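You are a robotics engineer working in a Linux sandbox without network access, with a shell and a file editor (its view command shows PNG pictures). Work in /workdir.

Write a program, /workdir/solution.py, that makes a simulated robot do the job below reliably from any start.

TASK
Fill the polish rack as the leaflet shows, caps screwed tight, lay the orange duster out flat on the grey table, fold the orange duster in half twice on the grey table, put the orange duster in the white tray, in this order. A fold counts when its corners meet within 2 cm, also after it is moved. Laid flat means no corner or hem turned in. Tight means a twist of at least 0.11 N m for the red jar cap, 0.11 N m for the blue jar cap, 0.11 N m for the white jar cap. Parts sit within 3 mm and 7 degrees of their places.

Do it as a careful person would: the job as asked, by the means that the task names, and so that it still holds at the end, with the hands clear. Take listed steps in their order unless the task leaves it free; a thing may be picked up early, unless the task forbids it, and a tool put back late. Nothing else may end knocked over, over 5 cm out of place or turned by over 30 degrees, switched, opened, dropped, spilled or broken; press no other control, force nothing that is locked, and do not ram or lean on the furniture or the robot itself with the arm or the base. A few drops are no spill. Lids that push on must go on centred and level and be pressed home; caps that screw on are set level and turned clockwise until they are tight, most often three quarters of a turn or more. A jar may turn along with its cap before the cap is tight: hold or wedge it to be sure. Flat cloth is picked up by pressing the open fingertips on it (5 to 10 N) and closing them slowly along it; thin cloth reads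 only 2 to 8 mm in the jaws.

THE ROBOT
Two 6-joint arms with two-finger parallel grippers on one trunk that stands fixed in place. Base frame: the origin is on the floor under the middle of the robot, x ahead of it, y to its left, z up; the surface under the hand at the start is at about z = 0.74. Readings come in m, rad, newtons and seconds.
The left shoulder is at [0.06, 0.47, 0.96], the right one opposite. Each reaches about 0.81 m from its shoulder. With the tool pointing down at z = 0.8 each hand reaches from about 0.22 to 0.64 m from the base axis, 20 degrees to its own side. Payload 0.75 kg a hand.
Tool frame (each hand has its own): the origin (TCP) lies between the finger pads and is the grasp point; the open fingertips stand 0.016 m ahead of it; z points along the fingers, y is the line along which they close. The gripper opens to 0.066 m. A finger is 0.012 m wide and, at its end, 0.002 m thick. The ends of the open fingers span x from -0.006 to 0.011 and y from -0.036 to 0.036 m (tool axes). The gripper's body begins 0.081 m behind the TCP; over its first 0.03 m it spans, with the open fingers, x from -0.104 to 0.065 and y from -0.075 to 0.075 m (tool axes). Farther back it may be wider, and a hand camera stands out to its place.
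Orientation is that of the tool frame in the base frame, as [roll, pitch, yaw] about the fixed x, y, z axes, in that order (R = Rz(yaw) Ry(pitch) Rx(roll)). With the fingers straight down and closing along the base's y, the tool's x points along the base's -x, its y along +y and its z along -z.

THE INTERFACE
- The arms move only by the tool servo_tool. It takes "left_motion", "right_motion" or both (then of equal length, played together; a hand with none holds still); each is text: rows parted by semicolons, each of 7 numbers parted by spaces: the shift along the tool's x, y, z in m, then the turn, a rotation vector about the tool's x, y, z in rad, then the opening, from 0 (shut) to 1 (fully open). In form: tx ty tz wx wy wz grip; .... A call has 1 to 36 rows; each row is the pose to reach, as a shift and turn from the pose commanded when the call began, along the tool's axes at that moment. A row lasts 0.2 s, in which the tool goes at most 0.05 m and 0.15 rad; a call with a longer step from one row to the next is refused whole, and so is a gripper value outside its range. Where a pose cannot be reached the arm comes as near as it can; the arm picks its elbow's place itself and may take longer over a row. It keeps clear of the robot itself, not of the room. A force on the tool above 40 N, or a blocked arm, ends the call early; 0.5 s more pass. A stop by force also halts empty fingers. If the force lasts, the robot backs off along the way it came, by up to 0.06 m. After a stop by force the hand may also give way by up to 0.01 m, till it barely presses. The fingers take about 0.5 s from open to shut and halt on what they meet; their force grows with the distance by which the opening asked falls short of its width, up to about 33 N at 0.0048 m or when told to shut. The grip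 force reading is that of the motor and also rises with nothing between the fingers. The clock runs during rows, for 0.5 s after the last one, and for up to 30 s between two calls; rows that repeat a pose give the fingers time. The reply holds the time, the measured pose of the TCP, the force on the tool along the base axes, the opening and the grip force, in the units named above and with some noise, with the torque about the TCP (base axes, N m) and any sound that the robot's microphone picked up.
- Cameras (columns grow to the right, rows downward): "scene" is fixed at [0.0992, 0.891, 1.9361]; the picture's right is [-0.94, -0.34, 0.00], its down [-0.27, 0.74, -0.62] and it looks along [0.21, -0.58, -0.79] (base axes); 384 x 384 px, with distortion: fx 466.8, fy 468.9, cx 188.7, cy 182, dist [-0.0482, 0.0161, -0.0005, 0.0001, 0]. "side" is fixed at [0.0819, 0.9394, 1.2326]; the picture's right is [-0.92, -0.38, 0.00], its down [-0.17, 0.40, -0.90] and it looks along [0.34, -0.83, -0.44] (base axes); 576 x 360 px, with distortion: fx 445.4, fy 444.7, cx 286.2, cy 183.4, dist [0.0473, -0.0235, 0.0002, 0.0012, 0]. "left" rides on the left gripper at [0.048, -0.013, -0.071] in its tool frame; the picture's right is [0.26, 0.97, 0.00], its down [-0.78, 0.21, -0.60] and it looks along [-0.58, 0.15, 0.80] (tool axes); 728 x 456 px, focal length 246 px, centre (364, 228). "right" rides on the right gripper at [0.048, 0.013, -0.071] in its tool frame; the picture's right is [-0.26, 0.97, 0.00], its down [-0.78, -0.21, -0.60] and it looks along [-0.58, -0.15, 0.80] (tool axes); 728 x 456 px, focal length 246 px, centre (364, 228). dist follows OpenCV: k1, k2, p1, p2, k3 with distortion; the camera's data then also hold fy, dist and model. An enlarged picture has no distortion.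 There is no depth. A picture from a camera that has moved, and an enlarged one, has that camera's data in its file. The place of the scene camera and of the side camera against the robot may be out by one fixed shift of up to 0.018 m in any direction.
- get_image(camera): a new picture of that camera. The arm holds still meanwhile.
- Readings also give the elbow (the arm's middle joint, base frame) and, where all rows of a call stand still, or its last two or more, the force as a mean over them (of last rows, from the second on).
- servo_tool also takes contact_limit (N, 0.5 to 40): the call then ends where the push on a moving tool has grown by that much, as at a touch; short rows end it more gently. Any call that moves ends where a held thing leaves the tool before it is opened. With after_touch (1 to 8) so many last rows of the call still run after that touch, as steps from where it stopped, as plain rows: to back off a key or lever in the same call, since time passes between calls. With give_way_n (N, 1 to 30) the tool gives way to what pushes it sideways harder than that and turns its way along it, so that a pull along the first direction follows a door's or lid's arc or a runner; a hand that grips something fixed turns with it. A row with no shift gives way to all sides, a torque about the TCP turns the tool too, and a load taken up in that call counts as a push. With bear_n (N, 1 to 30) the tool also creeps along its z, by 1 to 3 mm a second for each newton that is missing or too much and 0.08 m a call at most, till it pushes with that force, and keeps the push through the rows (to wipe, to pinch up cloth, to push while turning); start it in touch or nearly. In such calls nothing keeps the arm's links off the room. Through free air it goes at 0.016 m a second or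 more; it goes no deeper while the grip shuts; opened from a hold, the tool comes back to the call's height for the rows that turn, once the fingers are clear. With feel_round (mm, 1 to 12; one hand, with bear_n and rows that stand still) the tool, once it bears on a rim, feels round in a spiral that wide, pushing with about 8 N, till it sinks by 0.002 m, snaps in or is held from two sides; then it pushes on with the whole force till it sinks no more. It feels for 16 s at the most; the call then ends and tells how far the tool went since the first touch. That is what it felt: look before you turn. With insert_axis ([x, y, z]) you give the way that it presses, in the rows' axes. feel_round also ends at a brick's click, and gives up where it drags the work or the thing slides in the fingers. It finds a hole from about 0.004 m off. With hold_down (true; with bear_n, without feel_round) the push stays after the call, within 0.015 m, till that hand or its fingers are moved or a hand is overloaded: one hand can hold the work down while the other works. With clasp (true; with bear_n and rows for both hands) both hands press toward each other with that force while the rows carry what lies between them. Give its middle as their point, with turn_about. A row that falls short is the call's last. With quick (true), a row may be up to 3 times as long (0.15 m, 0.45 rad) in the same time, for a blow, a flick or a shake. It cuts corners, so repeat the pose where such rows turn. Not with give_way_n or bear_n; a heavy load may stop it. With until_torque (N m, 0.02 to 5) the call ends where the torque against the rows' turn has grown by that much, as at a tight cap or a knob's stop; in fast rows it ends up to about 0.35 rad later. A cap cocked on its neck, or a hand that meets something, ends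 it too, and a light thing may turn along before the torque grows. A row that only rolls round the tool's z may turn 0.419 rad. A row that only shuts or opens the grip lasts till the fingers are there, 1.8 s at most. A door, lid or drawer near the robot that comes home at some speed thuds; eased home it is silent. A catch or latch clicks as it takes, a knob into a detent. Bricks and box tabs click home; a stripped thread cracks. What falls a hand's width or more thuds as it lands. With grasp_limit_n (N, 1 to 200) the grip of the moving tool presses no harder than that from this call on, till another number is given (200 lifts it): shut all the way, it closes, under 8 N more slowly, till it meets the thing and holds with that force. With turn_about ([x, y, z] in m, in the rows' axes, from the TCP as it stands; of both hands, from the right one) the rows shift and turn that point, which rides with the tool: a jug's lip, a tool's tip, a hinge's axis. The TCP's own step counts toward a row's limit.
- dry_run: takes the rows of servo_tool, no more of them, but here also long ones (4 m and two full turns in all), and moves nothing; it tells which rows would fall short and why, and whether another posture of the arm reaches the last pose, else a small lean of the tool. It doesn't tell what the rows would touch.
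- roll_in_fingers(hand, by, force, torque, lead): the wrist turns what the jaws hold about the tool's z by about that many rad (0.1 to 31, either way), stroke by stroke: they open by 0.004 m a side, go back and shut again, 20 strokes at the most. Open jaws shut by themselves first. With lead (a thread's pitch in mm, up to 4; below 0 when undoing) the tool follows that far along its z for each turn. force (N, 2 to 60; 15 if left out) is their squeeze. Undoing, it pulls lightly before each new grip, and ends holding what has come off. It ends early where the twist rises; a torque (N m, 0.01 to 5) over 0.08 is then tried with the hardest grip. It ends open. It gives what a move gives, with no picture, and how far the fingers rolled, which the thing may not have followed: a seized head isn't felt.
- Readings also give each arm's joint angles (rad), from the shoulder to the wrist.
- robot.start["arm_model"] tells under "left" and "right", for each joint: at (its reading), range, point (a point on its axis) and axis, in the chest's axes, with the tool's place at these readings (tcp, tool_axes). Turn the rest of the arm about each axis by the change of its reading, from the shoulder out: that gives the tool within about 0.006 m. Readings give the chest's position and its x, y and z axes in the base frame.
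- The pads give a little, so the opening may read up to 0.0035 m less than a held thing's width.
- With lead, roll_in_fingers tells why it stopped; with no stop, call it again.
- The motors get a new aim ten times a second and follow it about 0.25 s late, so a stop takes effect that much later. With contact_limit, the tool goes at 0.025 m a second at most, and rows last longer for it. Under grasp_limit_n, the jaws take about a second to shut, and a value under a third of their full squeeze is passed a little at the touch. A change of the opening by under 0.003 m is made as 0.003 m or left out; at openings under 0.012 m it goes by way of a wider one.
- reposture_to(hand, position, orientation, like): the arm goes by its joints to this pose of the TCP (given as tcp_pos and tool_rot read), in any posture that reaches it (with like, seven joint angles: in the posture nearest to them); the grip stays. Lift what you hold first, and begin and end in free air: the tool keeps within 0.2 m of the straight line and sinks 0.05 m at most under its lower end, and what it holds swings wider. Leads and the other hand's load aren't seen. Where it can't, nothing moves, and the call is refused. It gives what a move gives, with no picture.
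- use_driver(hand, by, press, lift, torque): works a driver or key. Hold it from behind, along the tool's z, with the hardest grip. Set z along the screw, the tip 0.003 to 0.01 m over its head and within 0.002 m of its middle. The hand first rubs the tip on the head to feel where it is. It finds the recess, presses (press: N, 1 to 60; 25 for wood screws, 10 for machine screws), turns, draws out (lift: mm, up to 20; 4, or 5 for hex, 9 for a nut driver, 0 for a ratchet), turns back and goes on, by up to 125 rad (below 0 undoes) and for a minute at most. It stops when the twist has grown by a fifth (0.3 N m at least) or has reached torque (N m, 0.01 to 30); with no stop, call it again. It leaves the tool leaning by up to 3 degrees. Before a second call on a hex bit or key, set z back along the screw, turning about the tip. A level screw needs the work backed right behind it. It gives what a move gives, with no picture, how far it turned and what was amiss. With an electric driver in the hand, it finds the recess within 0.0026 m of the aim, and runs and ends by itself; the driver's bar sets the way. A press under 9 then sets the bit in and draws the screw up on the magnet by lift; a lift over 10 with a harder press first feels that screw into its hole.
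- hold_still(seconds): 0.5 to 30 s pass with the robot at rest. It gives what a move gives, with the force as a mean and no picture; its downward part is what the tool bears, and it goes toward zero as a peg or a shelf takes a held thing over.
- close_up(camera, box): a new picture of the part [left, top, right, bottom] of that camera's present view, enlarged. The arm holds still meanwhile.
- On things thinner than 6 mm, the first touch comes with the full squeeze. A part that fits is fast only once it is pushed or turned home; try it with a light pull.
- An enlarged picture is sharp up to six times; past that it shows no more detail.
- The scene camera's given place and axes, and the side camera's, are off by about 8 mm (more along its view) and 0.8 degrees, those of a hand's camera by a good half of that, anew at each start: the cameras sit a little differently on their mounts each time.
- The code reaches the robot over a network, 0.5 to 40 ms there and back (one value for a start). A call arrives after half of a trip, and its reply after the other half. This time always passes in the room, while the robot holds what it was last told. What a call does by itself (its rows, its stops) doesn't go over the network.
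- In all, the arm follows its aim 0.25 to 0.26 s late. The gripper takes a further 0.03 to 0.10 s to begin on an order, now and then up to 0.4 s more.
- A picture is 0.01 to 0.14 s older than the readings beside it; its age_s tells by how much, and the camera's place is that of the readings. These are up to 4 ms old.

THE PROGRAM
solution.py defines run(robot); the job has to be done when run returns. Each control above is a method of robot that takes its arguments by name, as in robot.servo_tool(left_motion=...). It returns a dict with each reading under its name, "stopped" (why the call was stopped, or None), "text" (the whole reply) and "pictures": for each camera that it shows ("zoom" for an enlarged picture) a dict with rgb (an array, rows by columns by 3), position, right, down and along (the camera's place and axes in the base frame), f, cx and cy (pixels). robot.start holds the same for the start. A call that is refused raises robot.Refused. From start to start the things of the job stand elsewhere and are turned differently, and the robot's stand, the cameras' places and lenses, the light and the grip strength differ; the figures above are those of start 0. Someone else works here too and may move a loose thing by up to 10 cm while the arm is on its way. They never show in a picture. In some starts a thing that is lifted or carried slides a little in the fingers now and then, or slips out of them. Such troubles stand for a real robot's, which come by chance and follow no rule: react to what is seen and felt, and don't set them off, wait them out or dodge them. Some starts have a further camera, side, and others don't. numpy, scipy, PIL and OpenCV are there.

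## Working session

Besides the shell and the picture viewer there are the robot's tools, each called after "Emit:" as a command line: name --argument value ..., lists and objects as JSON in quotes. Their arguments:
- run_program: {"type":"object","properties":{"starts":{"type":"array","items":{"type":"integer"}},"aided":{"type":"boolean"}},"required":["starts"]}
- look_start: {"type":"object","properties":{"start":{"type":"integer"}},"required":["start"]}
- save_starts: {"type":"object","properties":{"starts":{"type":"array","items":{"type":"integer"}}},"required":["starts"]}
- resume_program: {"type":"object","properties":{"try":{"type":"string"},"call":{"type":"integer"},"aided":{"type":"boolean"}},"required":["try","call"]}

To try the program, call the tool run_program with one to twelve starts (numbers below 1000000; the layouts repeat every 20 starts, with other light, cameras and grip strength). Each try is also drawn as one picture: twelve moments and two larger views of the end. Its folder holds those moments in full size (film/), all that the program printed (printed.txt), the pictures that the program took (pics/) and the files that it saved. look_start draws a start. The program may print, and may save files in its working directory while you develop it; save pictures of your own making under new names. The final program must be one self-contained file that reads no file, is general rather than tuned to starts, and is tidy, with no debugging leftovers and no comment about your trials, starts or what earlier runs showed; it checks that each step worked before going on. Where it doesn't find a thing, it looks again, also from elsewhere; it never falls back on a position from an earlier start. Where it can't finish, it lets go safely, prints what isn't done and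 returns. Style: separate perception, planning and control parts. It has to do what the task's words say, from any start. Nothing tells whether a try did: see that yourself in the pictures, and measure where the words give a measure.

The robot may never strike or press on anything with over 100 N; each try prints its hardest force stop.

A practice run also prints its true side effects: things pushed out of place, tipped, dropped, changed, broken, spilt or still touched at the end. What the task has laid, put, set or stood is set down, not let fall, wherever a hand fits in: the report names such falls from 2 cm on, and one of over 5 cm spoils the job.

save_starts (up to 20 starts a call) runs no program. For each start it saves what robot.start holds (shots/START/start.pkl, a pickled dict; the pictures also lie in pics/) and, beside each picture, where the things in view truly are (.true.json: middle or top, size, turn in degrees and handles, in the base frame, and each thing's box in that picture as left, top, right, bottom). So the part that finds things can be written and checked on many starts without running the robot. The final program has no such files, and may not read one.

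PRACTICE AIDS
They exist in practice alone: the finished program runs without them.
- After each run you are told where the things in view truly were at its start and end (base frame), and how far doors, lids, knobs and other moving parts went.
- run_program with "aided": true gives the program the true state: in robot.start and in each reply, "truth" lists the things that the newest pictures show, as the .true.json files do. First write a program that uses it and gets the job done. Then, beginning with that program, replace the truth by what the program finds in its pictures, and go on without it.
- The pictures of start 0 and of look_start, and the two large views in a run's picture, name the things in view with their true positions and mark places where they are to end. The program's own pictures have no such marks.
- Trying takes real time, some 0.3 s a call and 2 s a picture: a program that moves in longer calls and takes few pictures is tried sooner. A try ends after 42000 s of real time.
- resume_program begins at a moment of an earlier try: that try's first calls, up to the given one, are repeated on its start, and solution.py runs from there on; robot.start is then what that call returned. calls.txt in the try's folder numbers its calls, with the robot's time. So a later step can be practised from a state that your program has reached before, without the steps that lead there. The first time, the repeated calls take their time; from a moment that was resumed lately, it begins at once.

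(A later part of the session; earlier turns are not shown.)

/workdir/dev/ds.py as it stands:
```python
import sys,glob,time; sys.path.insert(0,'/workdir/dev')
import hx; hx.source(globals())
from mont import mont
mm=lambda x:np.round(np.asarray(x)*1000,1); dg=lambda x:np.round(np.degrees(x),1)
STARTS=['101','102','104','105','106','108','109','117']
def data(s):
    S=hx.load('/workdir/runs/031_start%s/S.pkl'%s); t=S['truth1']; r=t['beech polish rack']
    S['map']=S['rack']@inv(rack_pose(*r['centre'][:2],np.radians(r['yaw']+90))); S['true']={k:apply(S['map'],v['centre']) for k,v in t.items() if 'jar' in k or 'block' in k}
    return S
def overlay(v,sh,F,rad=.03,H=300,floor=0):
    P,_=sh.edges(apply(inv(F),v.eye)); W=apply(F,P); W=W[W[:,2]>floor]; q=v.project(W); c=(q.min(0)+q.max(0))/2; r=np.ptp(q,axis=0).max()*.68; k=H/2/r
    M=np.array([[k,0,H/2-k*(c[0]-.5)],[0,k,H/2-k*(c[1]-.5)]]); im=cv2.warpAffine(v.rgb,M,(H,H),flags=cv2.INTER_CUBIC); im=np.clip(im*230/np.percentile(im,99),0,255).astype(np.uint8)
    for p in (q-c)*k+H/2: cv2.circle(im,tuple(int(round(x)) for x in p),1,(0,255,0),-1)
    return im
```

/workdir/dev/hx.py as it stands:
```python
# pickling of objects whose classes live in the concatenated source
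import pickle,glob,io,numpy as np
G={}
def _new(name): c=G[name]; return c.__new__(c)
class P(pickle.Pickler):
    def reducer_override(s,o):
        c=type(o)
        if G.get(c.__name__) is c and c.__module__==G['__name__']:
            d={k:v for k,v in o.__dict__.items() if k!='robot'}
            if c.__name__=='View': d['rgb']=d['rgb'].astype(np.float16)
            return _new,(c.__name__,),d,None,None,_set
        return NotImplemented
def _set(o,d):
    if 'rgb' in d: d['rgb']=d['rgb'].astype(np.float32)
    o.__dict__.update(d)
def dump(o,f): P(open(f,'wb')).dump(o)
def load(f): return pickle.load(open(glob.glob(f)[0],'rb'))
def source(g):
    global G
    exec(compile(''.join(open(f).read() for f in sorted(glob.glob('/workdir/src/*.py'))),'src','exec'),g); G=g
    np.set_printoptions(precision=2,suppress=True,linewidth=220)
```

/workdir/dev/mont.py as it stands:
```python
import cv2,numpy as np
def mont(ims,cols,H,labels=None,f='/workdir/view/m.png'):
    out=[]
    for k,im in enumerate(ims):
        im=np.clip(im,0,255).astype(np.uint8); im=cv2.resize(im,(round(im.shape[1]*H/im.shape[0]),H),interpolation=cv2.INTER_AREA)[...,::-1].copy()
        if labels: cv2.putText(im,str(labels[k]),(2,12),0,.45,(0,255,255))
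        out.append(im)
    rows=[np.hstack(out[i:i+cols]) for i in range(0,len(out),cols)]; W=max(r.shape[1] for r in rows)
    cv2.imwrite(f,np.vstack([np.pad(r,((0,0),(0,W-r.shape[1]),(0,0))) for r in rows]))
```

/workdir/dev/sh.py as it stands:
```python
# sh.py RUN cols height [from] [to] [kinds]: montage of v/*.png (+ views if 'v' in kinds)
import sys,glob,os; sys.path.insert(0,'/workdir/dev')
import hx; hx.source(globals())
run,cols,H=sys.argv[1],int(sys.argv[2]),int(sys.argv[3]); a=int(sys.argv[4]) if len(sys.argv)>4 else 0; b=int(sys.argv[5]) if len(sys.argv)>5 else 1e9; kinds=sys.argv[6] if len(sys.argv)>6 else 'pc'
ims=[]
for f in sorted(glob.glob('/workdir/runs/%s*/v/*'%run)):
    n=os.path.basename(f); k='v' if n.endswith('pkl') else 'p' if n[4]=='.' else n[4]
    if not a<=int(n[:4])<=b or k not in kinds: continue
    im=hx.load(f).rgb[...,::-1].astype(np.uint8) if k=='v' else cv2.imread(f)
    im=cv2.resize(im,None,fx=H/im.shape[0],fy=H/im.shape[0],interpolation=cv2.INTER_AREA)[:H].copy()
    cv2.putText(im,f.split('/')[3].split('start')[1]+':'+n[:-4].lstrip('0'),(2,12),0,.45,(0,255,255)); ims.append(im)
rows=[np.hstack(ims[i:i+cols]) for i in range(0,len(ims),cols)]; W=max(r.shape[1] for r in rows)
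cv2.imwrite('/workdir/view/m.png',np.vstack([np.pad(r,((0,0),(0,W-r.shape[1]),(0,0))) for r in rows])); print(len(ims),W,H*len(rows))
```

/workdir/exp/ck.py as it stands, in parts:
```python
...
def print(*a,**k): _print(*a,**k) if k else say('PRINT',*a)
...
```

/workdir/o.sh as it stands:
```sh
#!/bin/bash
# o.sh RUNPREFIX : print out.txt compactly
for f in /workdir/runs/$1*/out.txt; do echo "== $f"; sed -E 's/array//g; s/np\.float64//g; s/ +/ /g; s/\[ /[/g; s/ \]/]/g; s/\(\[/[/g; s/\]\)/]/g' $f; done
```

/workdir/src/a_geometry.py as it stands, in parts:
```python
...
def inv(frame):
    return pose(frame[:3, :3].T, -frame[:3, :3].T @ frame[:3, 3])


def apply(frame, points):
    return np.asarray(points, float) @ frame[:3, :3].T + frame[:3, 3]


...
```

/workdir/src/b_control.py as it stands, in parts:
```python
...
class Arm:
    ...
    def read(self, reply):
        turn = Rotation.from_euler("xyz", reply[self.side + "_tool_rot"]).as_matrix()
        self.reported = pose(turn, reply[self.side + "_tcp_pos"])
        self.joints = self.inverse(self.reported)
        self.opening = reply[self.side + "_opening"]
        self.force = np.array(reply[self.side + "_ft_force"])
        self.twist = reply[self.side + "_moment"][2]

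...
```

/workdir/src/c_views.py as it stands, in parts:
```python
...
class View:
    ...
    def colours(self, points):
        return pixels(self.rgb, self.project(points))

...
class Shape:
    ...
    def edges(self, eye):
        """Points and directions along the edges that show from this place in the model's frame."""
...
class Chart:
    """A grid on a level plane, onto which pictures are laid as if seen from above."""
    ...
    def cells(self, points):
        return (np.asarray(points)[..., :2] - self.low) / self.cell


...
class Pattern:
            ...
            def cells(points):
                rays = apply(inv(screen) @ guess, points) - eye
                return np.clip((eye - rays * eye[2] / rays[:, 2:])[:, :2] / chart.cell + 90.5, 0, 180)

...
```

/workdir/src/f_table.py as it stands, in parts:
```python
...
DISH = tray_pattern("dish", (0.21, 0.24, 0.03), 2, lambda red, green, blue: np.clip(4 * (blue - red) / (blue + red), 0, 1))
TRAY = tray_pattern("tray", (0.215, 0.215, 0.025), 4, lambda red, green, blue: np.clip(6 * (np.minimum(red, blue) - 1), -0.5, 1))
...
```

```bash
cd /workdir && ./o.sh 044 | cut -c1-330
```

```text
== /workdir/runs/044_start401/out.txt
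[48 101s/90] checkpoint ready at call 48
[50 104s/93] free_corner ([244.2, 217.4, 740.], [-278., -148., -6.])
[54 110s/100] locate ('dish', '[403.6 -275.9] y-4')
[58 115s/106] locate ('tray', '[657.7 -292.8] y9')
[58 115s/106] front [279.2 31.5 740.]
[58 115s/106] checkpoint room at call 58
[64 129s/132] hold [('r', [373.3, -260.7, 1116.4], 6.5, [-7.2, -4.9, -6.4])]
[75 154s/167] survey (3, 'area 0.43', 'unseen', 0, 'spans', [292, 258, 32, 72, 263, 294], 'truth', [[343, -18, 743], [393, -66, 747], [619, 58, 743], [461, 99, 743]], 'top', 0.775, 'open', 0.44))
[75 154s/167] plan_hem_pinch [(0.69, [643, 26], 222, True), (0.31, [459, 104], -136, False)], [], []
[80 165s/186] hold [('r', [563.3, 26.5, 756.4], 8.0, [0.4, 0.2, 11.7])]
[81 168s/197] hold [('r', [494.6, 19.3, 1105.], 7.0, [1.5, 0. , -5.9])]
[90 193s/241] survey (2, 'area 0.30', 'unseen', 0, 'spans', [188, 108, 108, 161, 190, 198], 'truth', [[411, -12, 743], [384, 37, 749], [486, 68, 743], [456, 39, 783]], 'top', 0.786, 'open', 0.31))
[90 193s/242] plan_hem_pinch [(0.27, [404, 79], 202, True), (0.25, [482, -64], 194, True), (0.22, [596, 83], 244, True)], [([395.9, 59.5], 'yaw 64 lean 23 to -116'), ([477.9, -44.8], 'yaw 100 lean 34 to 100')], [220., 3.])
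[96 212s/274] hold [('l', [402.4, 54.2, 743.2], 3.0, [-1.8, 2.1, 9.]), ('r', [489.9, -37.2, 751.9], 7.0, [-3.2, -2.5, 12.9])]
[97 217s/289] hold [('l', [584.4, 144.2, 1028.8], 2.0, [14.5, -10.4, 6.4]), ('r', [584.8, -75.3, 1015.3], 4.0, [17.4, 13.9, 4.3])]
[105 236s/320] survey (2, 'area 0.75', 'unseen', 0, 'spans', [269, 198, 158, 283, 308, 317], 'truth', [[332, -41, 743], [339, 200, 743], [543, 15, 743], [359, -17, 750]], 'top', 0.769, 'open', 0.74))
[105 236s/320] plan_hem_pinch [(0.92, [536, 25], 270, True), (0.57, [335, 204], -252, False), (0.54, [536, 25], 252, False)], [([522.7, 10.], 'yaw -83 lean 46 to -83'), ([448.9, -79.5], 'yaw 71 lean 29 to 71')], [116., 55.])
[110 247s/333] hold [('l', [526.2, 3.5, 747.], 3.0, [-8.4, 6.8, 11.9]), ('r', [455.3, -71. , 749.3], 3.0, [-4.1, -1.9, 12.])]
[110 247s/334] PRINT Trying again, as the hands would be in each other's way.
[116 260s/348] survey (2, 'area 0.77', 'unseen', 0, 'spans', [268, 205, 150, 280, 310, 312], 'truth', [[333, -42, 743], [358, 195, 743], [552, 3, 743], [376, -22, 749]], 'top', 0.767, 'open', 0.76))
[116 260s/348] plan_hem_pinch [(0.64, [547, 13], 270, True), (0.57, [353, 199], -252, False), (0.33, [547, 13], 224, False)], [([341.6, 181.5], 'yaw -131 lean 6 to -131'), ([253.9, -46.4], 'yaw 61 lean 0 to 0')], [244.2, -9.1])
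[121 275s/373] hold [('l', [375.7, 90.4, 740.9], 5.5, [-2.5, 2.9, 8.6])]
[122 278s/381] hold [('l', [383.8, 23.8, 1117.6], 5.3, [-0.1, 1. , -6.6])]
[130 296s/406] survey (2, 'area 0.40', 'unseen', 0, 'spans', [177, 203, 117, 150, 240, 223], 'truth', [[375, 80, 743], [533, 107, 743], [469, 59, 743], [394, -51, 748]], 'top', 0.783, 'open', 0.38))
[130 296s/407] plan_hem_pinch [(0.61, [570, 63], 252, True), (0.37, [423, -87], 246, True), (0.34, [374, 85], 152, False)], [([559.6, 82.1], 'yaw -67 lean 17 to -67'), ([396.4, 85.], 'yaw 22 lean 34 to 22')], [220., 3.])
[136 317s/446] hold [('l', [563.1, 78.1, 743.], 5.0, [-9.4, 5.7, 6.]), ('r', [403. , 92.5, 750.], 6.5, [-1.5, -7.8, 10.3])]
[138 325s/466] hold [('l', [583.8, 143.8, 1037.2], 4.7, [13.3, -9.1, 5.6]), ('r', [583.4, -76. , 1038.8], 2.5, [-13.7, -9.3, -6.2])]
[148 348s/496] survey (3, 'area 0.97', 'unseen', 0, 'spans', [268, 240, 277, 256, 372, 363], 'truth', [[290, -108, 748], [243, 141, 743], [505, 196, 750], [502, -70, 743]], 'top', 0.762, 'open', 0.94))
[148 348s/497] plan_hem_pinch [(0.92, [239, 144], 258, True), (0.91, [293, -103], 244, True), (0.91, [502, 204], 290, True)], [([248.8, 126.2], 'yaw -75 lean 6 to -75'), ([296.5, -82.6], 'yaw 89 lean 17 to 89')], [220., 3.])
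[153 359s/511] hold [('l', [248.8, 125.5, 743.7], 2.0, [-1.6, 5.2, 3.3]), ('r', [305.9, -73.5, 747.1], 2.7, [-0.3, -4.4, 14.5])]
[154 364s/527] hold [('l', [584.1, 147.3, 1031.8], 1.8, [-15. , 9.6, -7.]), ('r', [583.1, -77.1, 1018.1], 2.5, [-15. , -9.7, -4.8])]
[165 392s/559] survey (4, 'area 1.01', 'unseen', 0, 'spans', [271, 268, 269, 263, 381, 377], 'truth', [[279, -102, 744], [291, 164, 743], [565, 158, 749], [554, -118, 743]], 'top', 0.749, 'open', 1.0))
[165 392s/559] checkpoint flat at call 165
[167 397s/562] corner_in_view ('left', [-1.2, 0.6, 0.])
[168 397s/562] corner_in_view ('right', [4.4, -3.3, 0.])
[172 407s/588] hold [('l', [551.5, 152.4, 739.9], 4.0, [-4.6, 0. , 7.8]), ('r', [550.4, -87.9, 747.1], 3.5, [-4.4, -1.4, 9.])]
[173 413s/605] hold [('l', [381. , 166.2, 810.4], 3.5, [6.8, -6.2, -3.8]), ('r', [375.8, -81.8, 803.9], 3.2, [5.6, 9.1, -3.5])]
[174 413s/606] corner_in_view ('left', [0., 0., 0.])
[175 413s/607] corner_in_view ('right', [3.5, -9.7, 0.])
[185 432s/630] survey (2, 'area 0.51', 'unseen', 0, 'spans', [118, 130, 277, 282, 303, 309], 'truth', [[297, -110, 743], [288, 164, 744], [305, 181, 749], [303, -89, 762]], 'top', 0.762, 'open', 0.53))
[185 432s/630] fold_once ('FOLD1 top-bottom L,R', [[17., 17., 5.], [6., 21., 19.]]
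[185 432s/630] checkpoint f1 at call 185
== /workdir/runs/044_start406/out.txt
[48 97s/85] checkpoint ready at call 48
[51 104s/90] free_corner ([307.9, 169.5, 740.], [-278., -148., -6.])
[55 110s/97] locate ('dish', '[452.8 -213.3] y-2')
[60 120s/105] locate ('tray', '[719.7 -348.9] y-13')
[68 135s/127] locate ('dish', '[451.3 -315.2] y-1')
[68 135s/127] front [342.9 -10.5 740.]
[68 135s/127] checkpoint room at call 68
[75 154s/155] hold [('r', [423.8, -310.3, 1117.5], 0.0, [-8.7, -2.7, -6.9])]
[75 154s/155] EXC Setback('the right hand has no good hold of the duster') [('main', 2002), ('spread_out', 1870), ('draw_out', 1832), ('_check', 20), ('check_hold', 1806)]
```

```bash
cd /workdir && python dev/sh.py 044_start401 4 330 0 999 c
```

```text
8 1320 660
```

View /workdir/view/m.png

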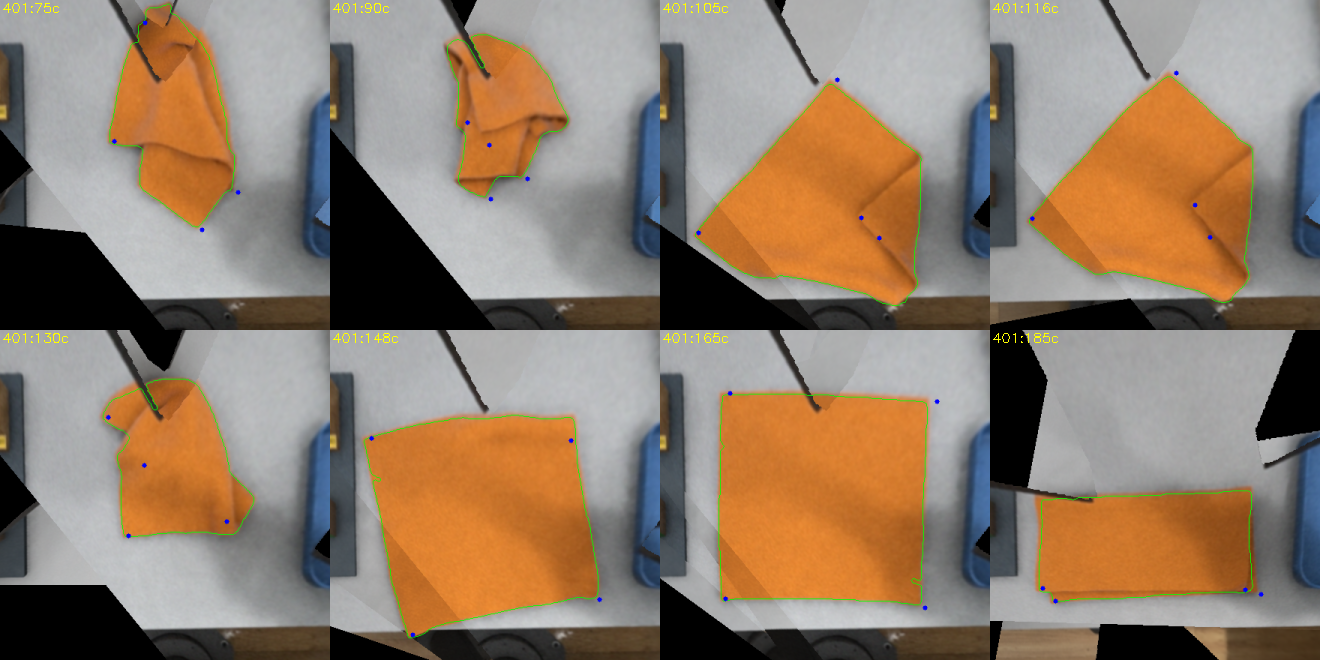

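```bash
cd /workdir && cat > /tmp/a.py <<'E'
exec(open('/workdir/dev/ds.py').read())
import os
F=[('044_start401',n) for n in (167,168,174,175,182,184)]+[('044_start406',70)]
ims=[hx.load('/workdir/runs/%s/v/%04d.pkl'%f).rgb for f in F if os.path.exists('/workdir/runs/%s/v/%04d.pkl'%f)]
print(sorted(os.listdir('/workdir/runs/044_start401/v'))[-8:],sorted(os.listdir('/workdir/runs/044_start406/v'))[-3:],os.listdir('/workdir/runs/044_start406/film'))
ims+= [cv2.imread(f)[...,::-1] for f in sorted(glob.glob('/workdir/runs/044_start406/film/*'))[-4:-2]]
mont(ims,3,300)
E
python /tmp/a.py
```

```text
['0165c.png', '0167.pkl', '0168.pkl', '0174.pkl', '0175.pkl', '0182.pkl', '0185.pkl', '0185c.png'] ['0066.pkl', '0068.pkl', '0070.pkl'] ['01_14s.png', '05_71s.png', '09_127s.png', '04_58s.png', '11_154s.png', '08_113s.png', '00_0s.png', '07_102s.png', '06_85s.png', '02_28s.png', '10_143s.png', '03_44s.png']
```

View /workdir/view/m.png

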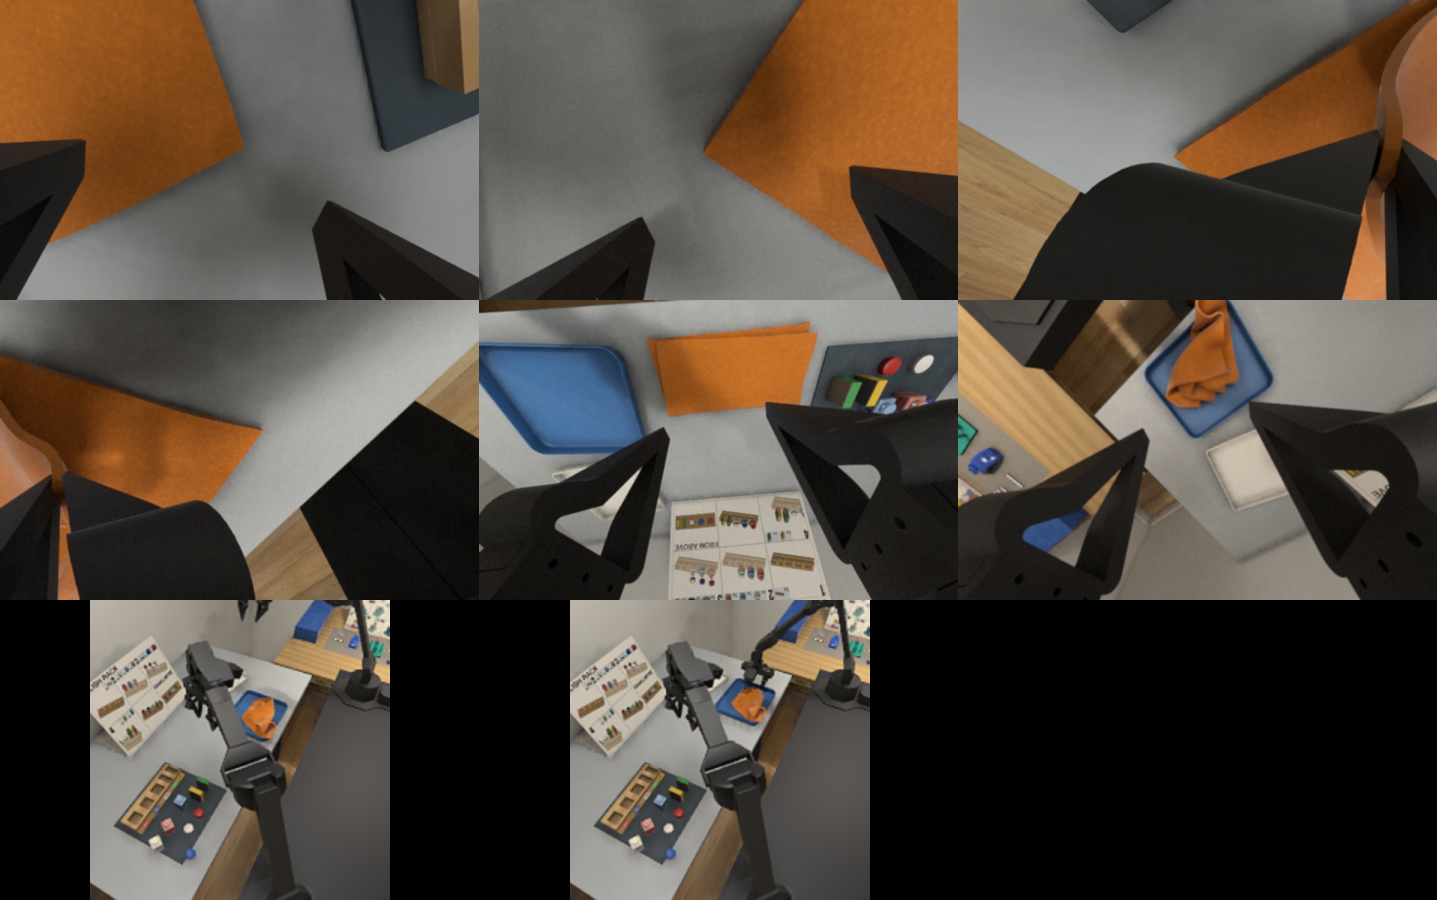

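```bash
cd /workdir && cat > /tmp/a.py <<'E'
exec(open('/workdir/dev/ds.py').read())
ims=[]
for run,n,pat,k in (('044_start401',58,TRAY,'tray'),('044_start406',60,TRAY,'tray'),('044_start401',54,DISH,'dish'),('044_start406',55,DISH,'dish')):
    v=hx.load('/workdir/runs/%s/v/%04d.pkl'%(run,n)); w=hx.load('/workdir/runs/%s/ck_room.pkl'%run)[0]; F=w.tray if k=='tray' else w.dish_home
    ch=Chart((-.14,-.14),(.14,.14),pat.size[2],.0005); im=v.colours(apply(F,ch.points))
    for p in pat.shape.edges(Z)[0][::4]: cv2.circle(im,tuple(int(x) for x in ch.cells(p)),1,(255,0,0),-1)
    ims.append(im); print(mm(apply(inv(F),v.eye)))
mont(ims,2,560)
E
python /tmp/a.py
```

```text
[-113.4  -27.2  343.1]
[-203.8   14.8  377.4]
[-17.1 -12.9 433.1]
[-14.2  -9.6 365. ]
```

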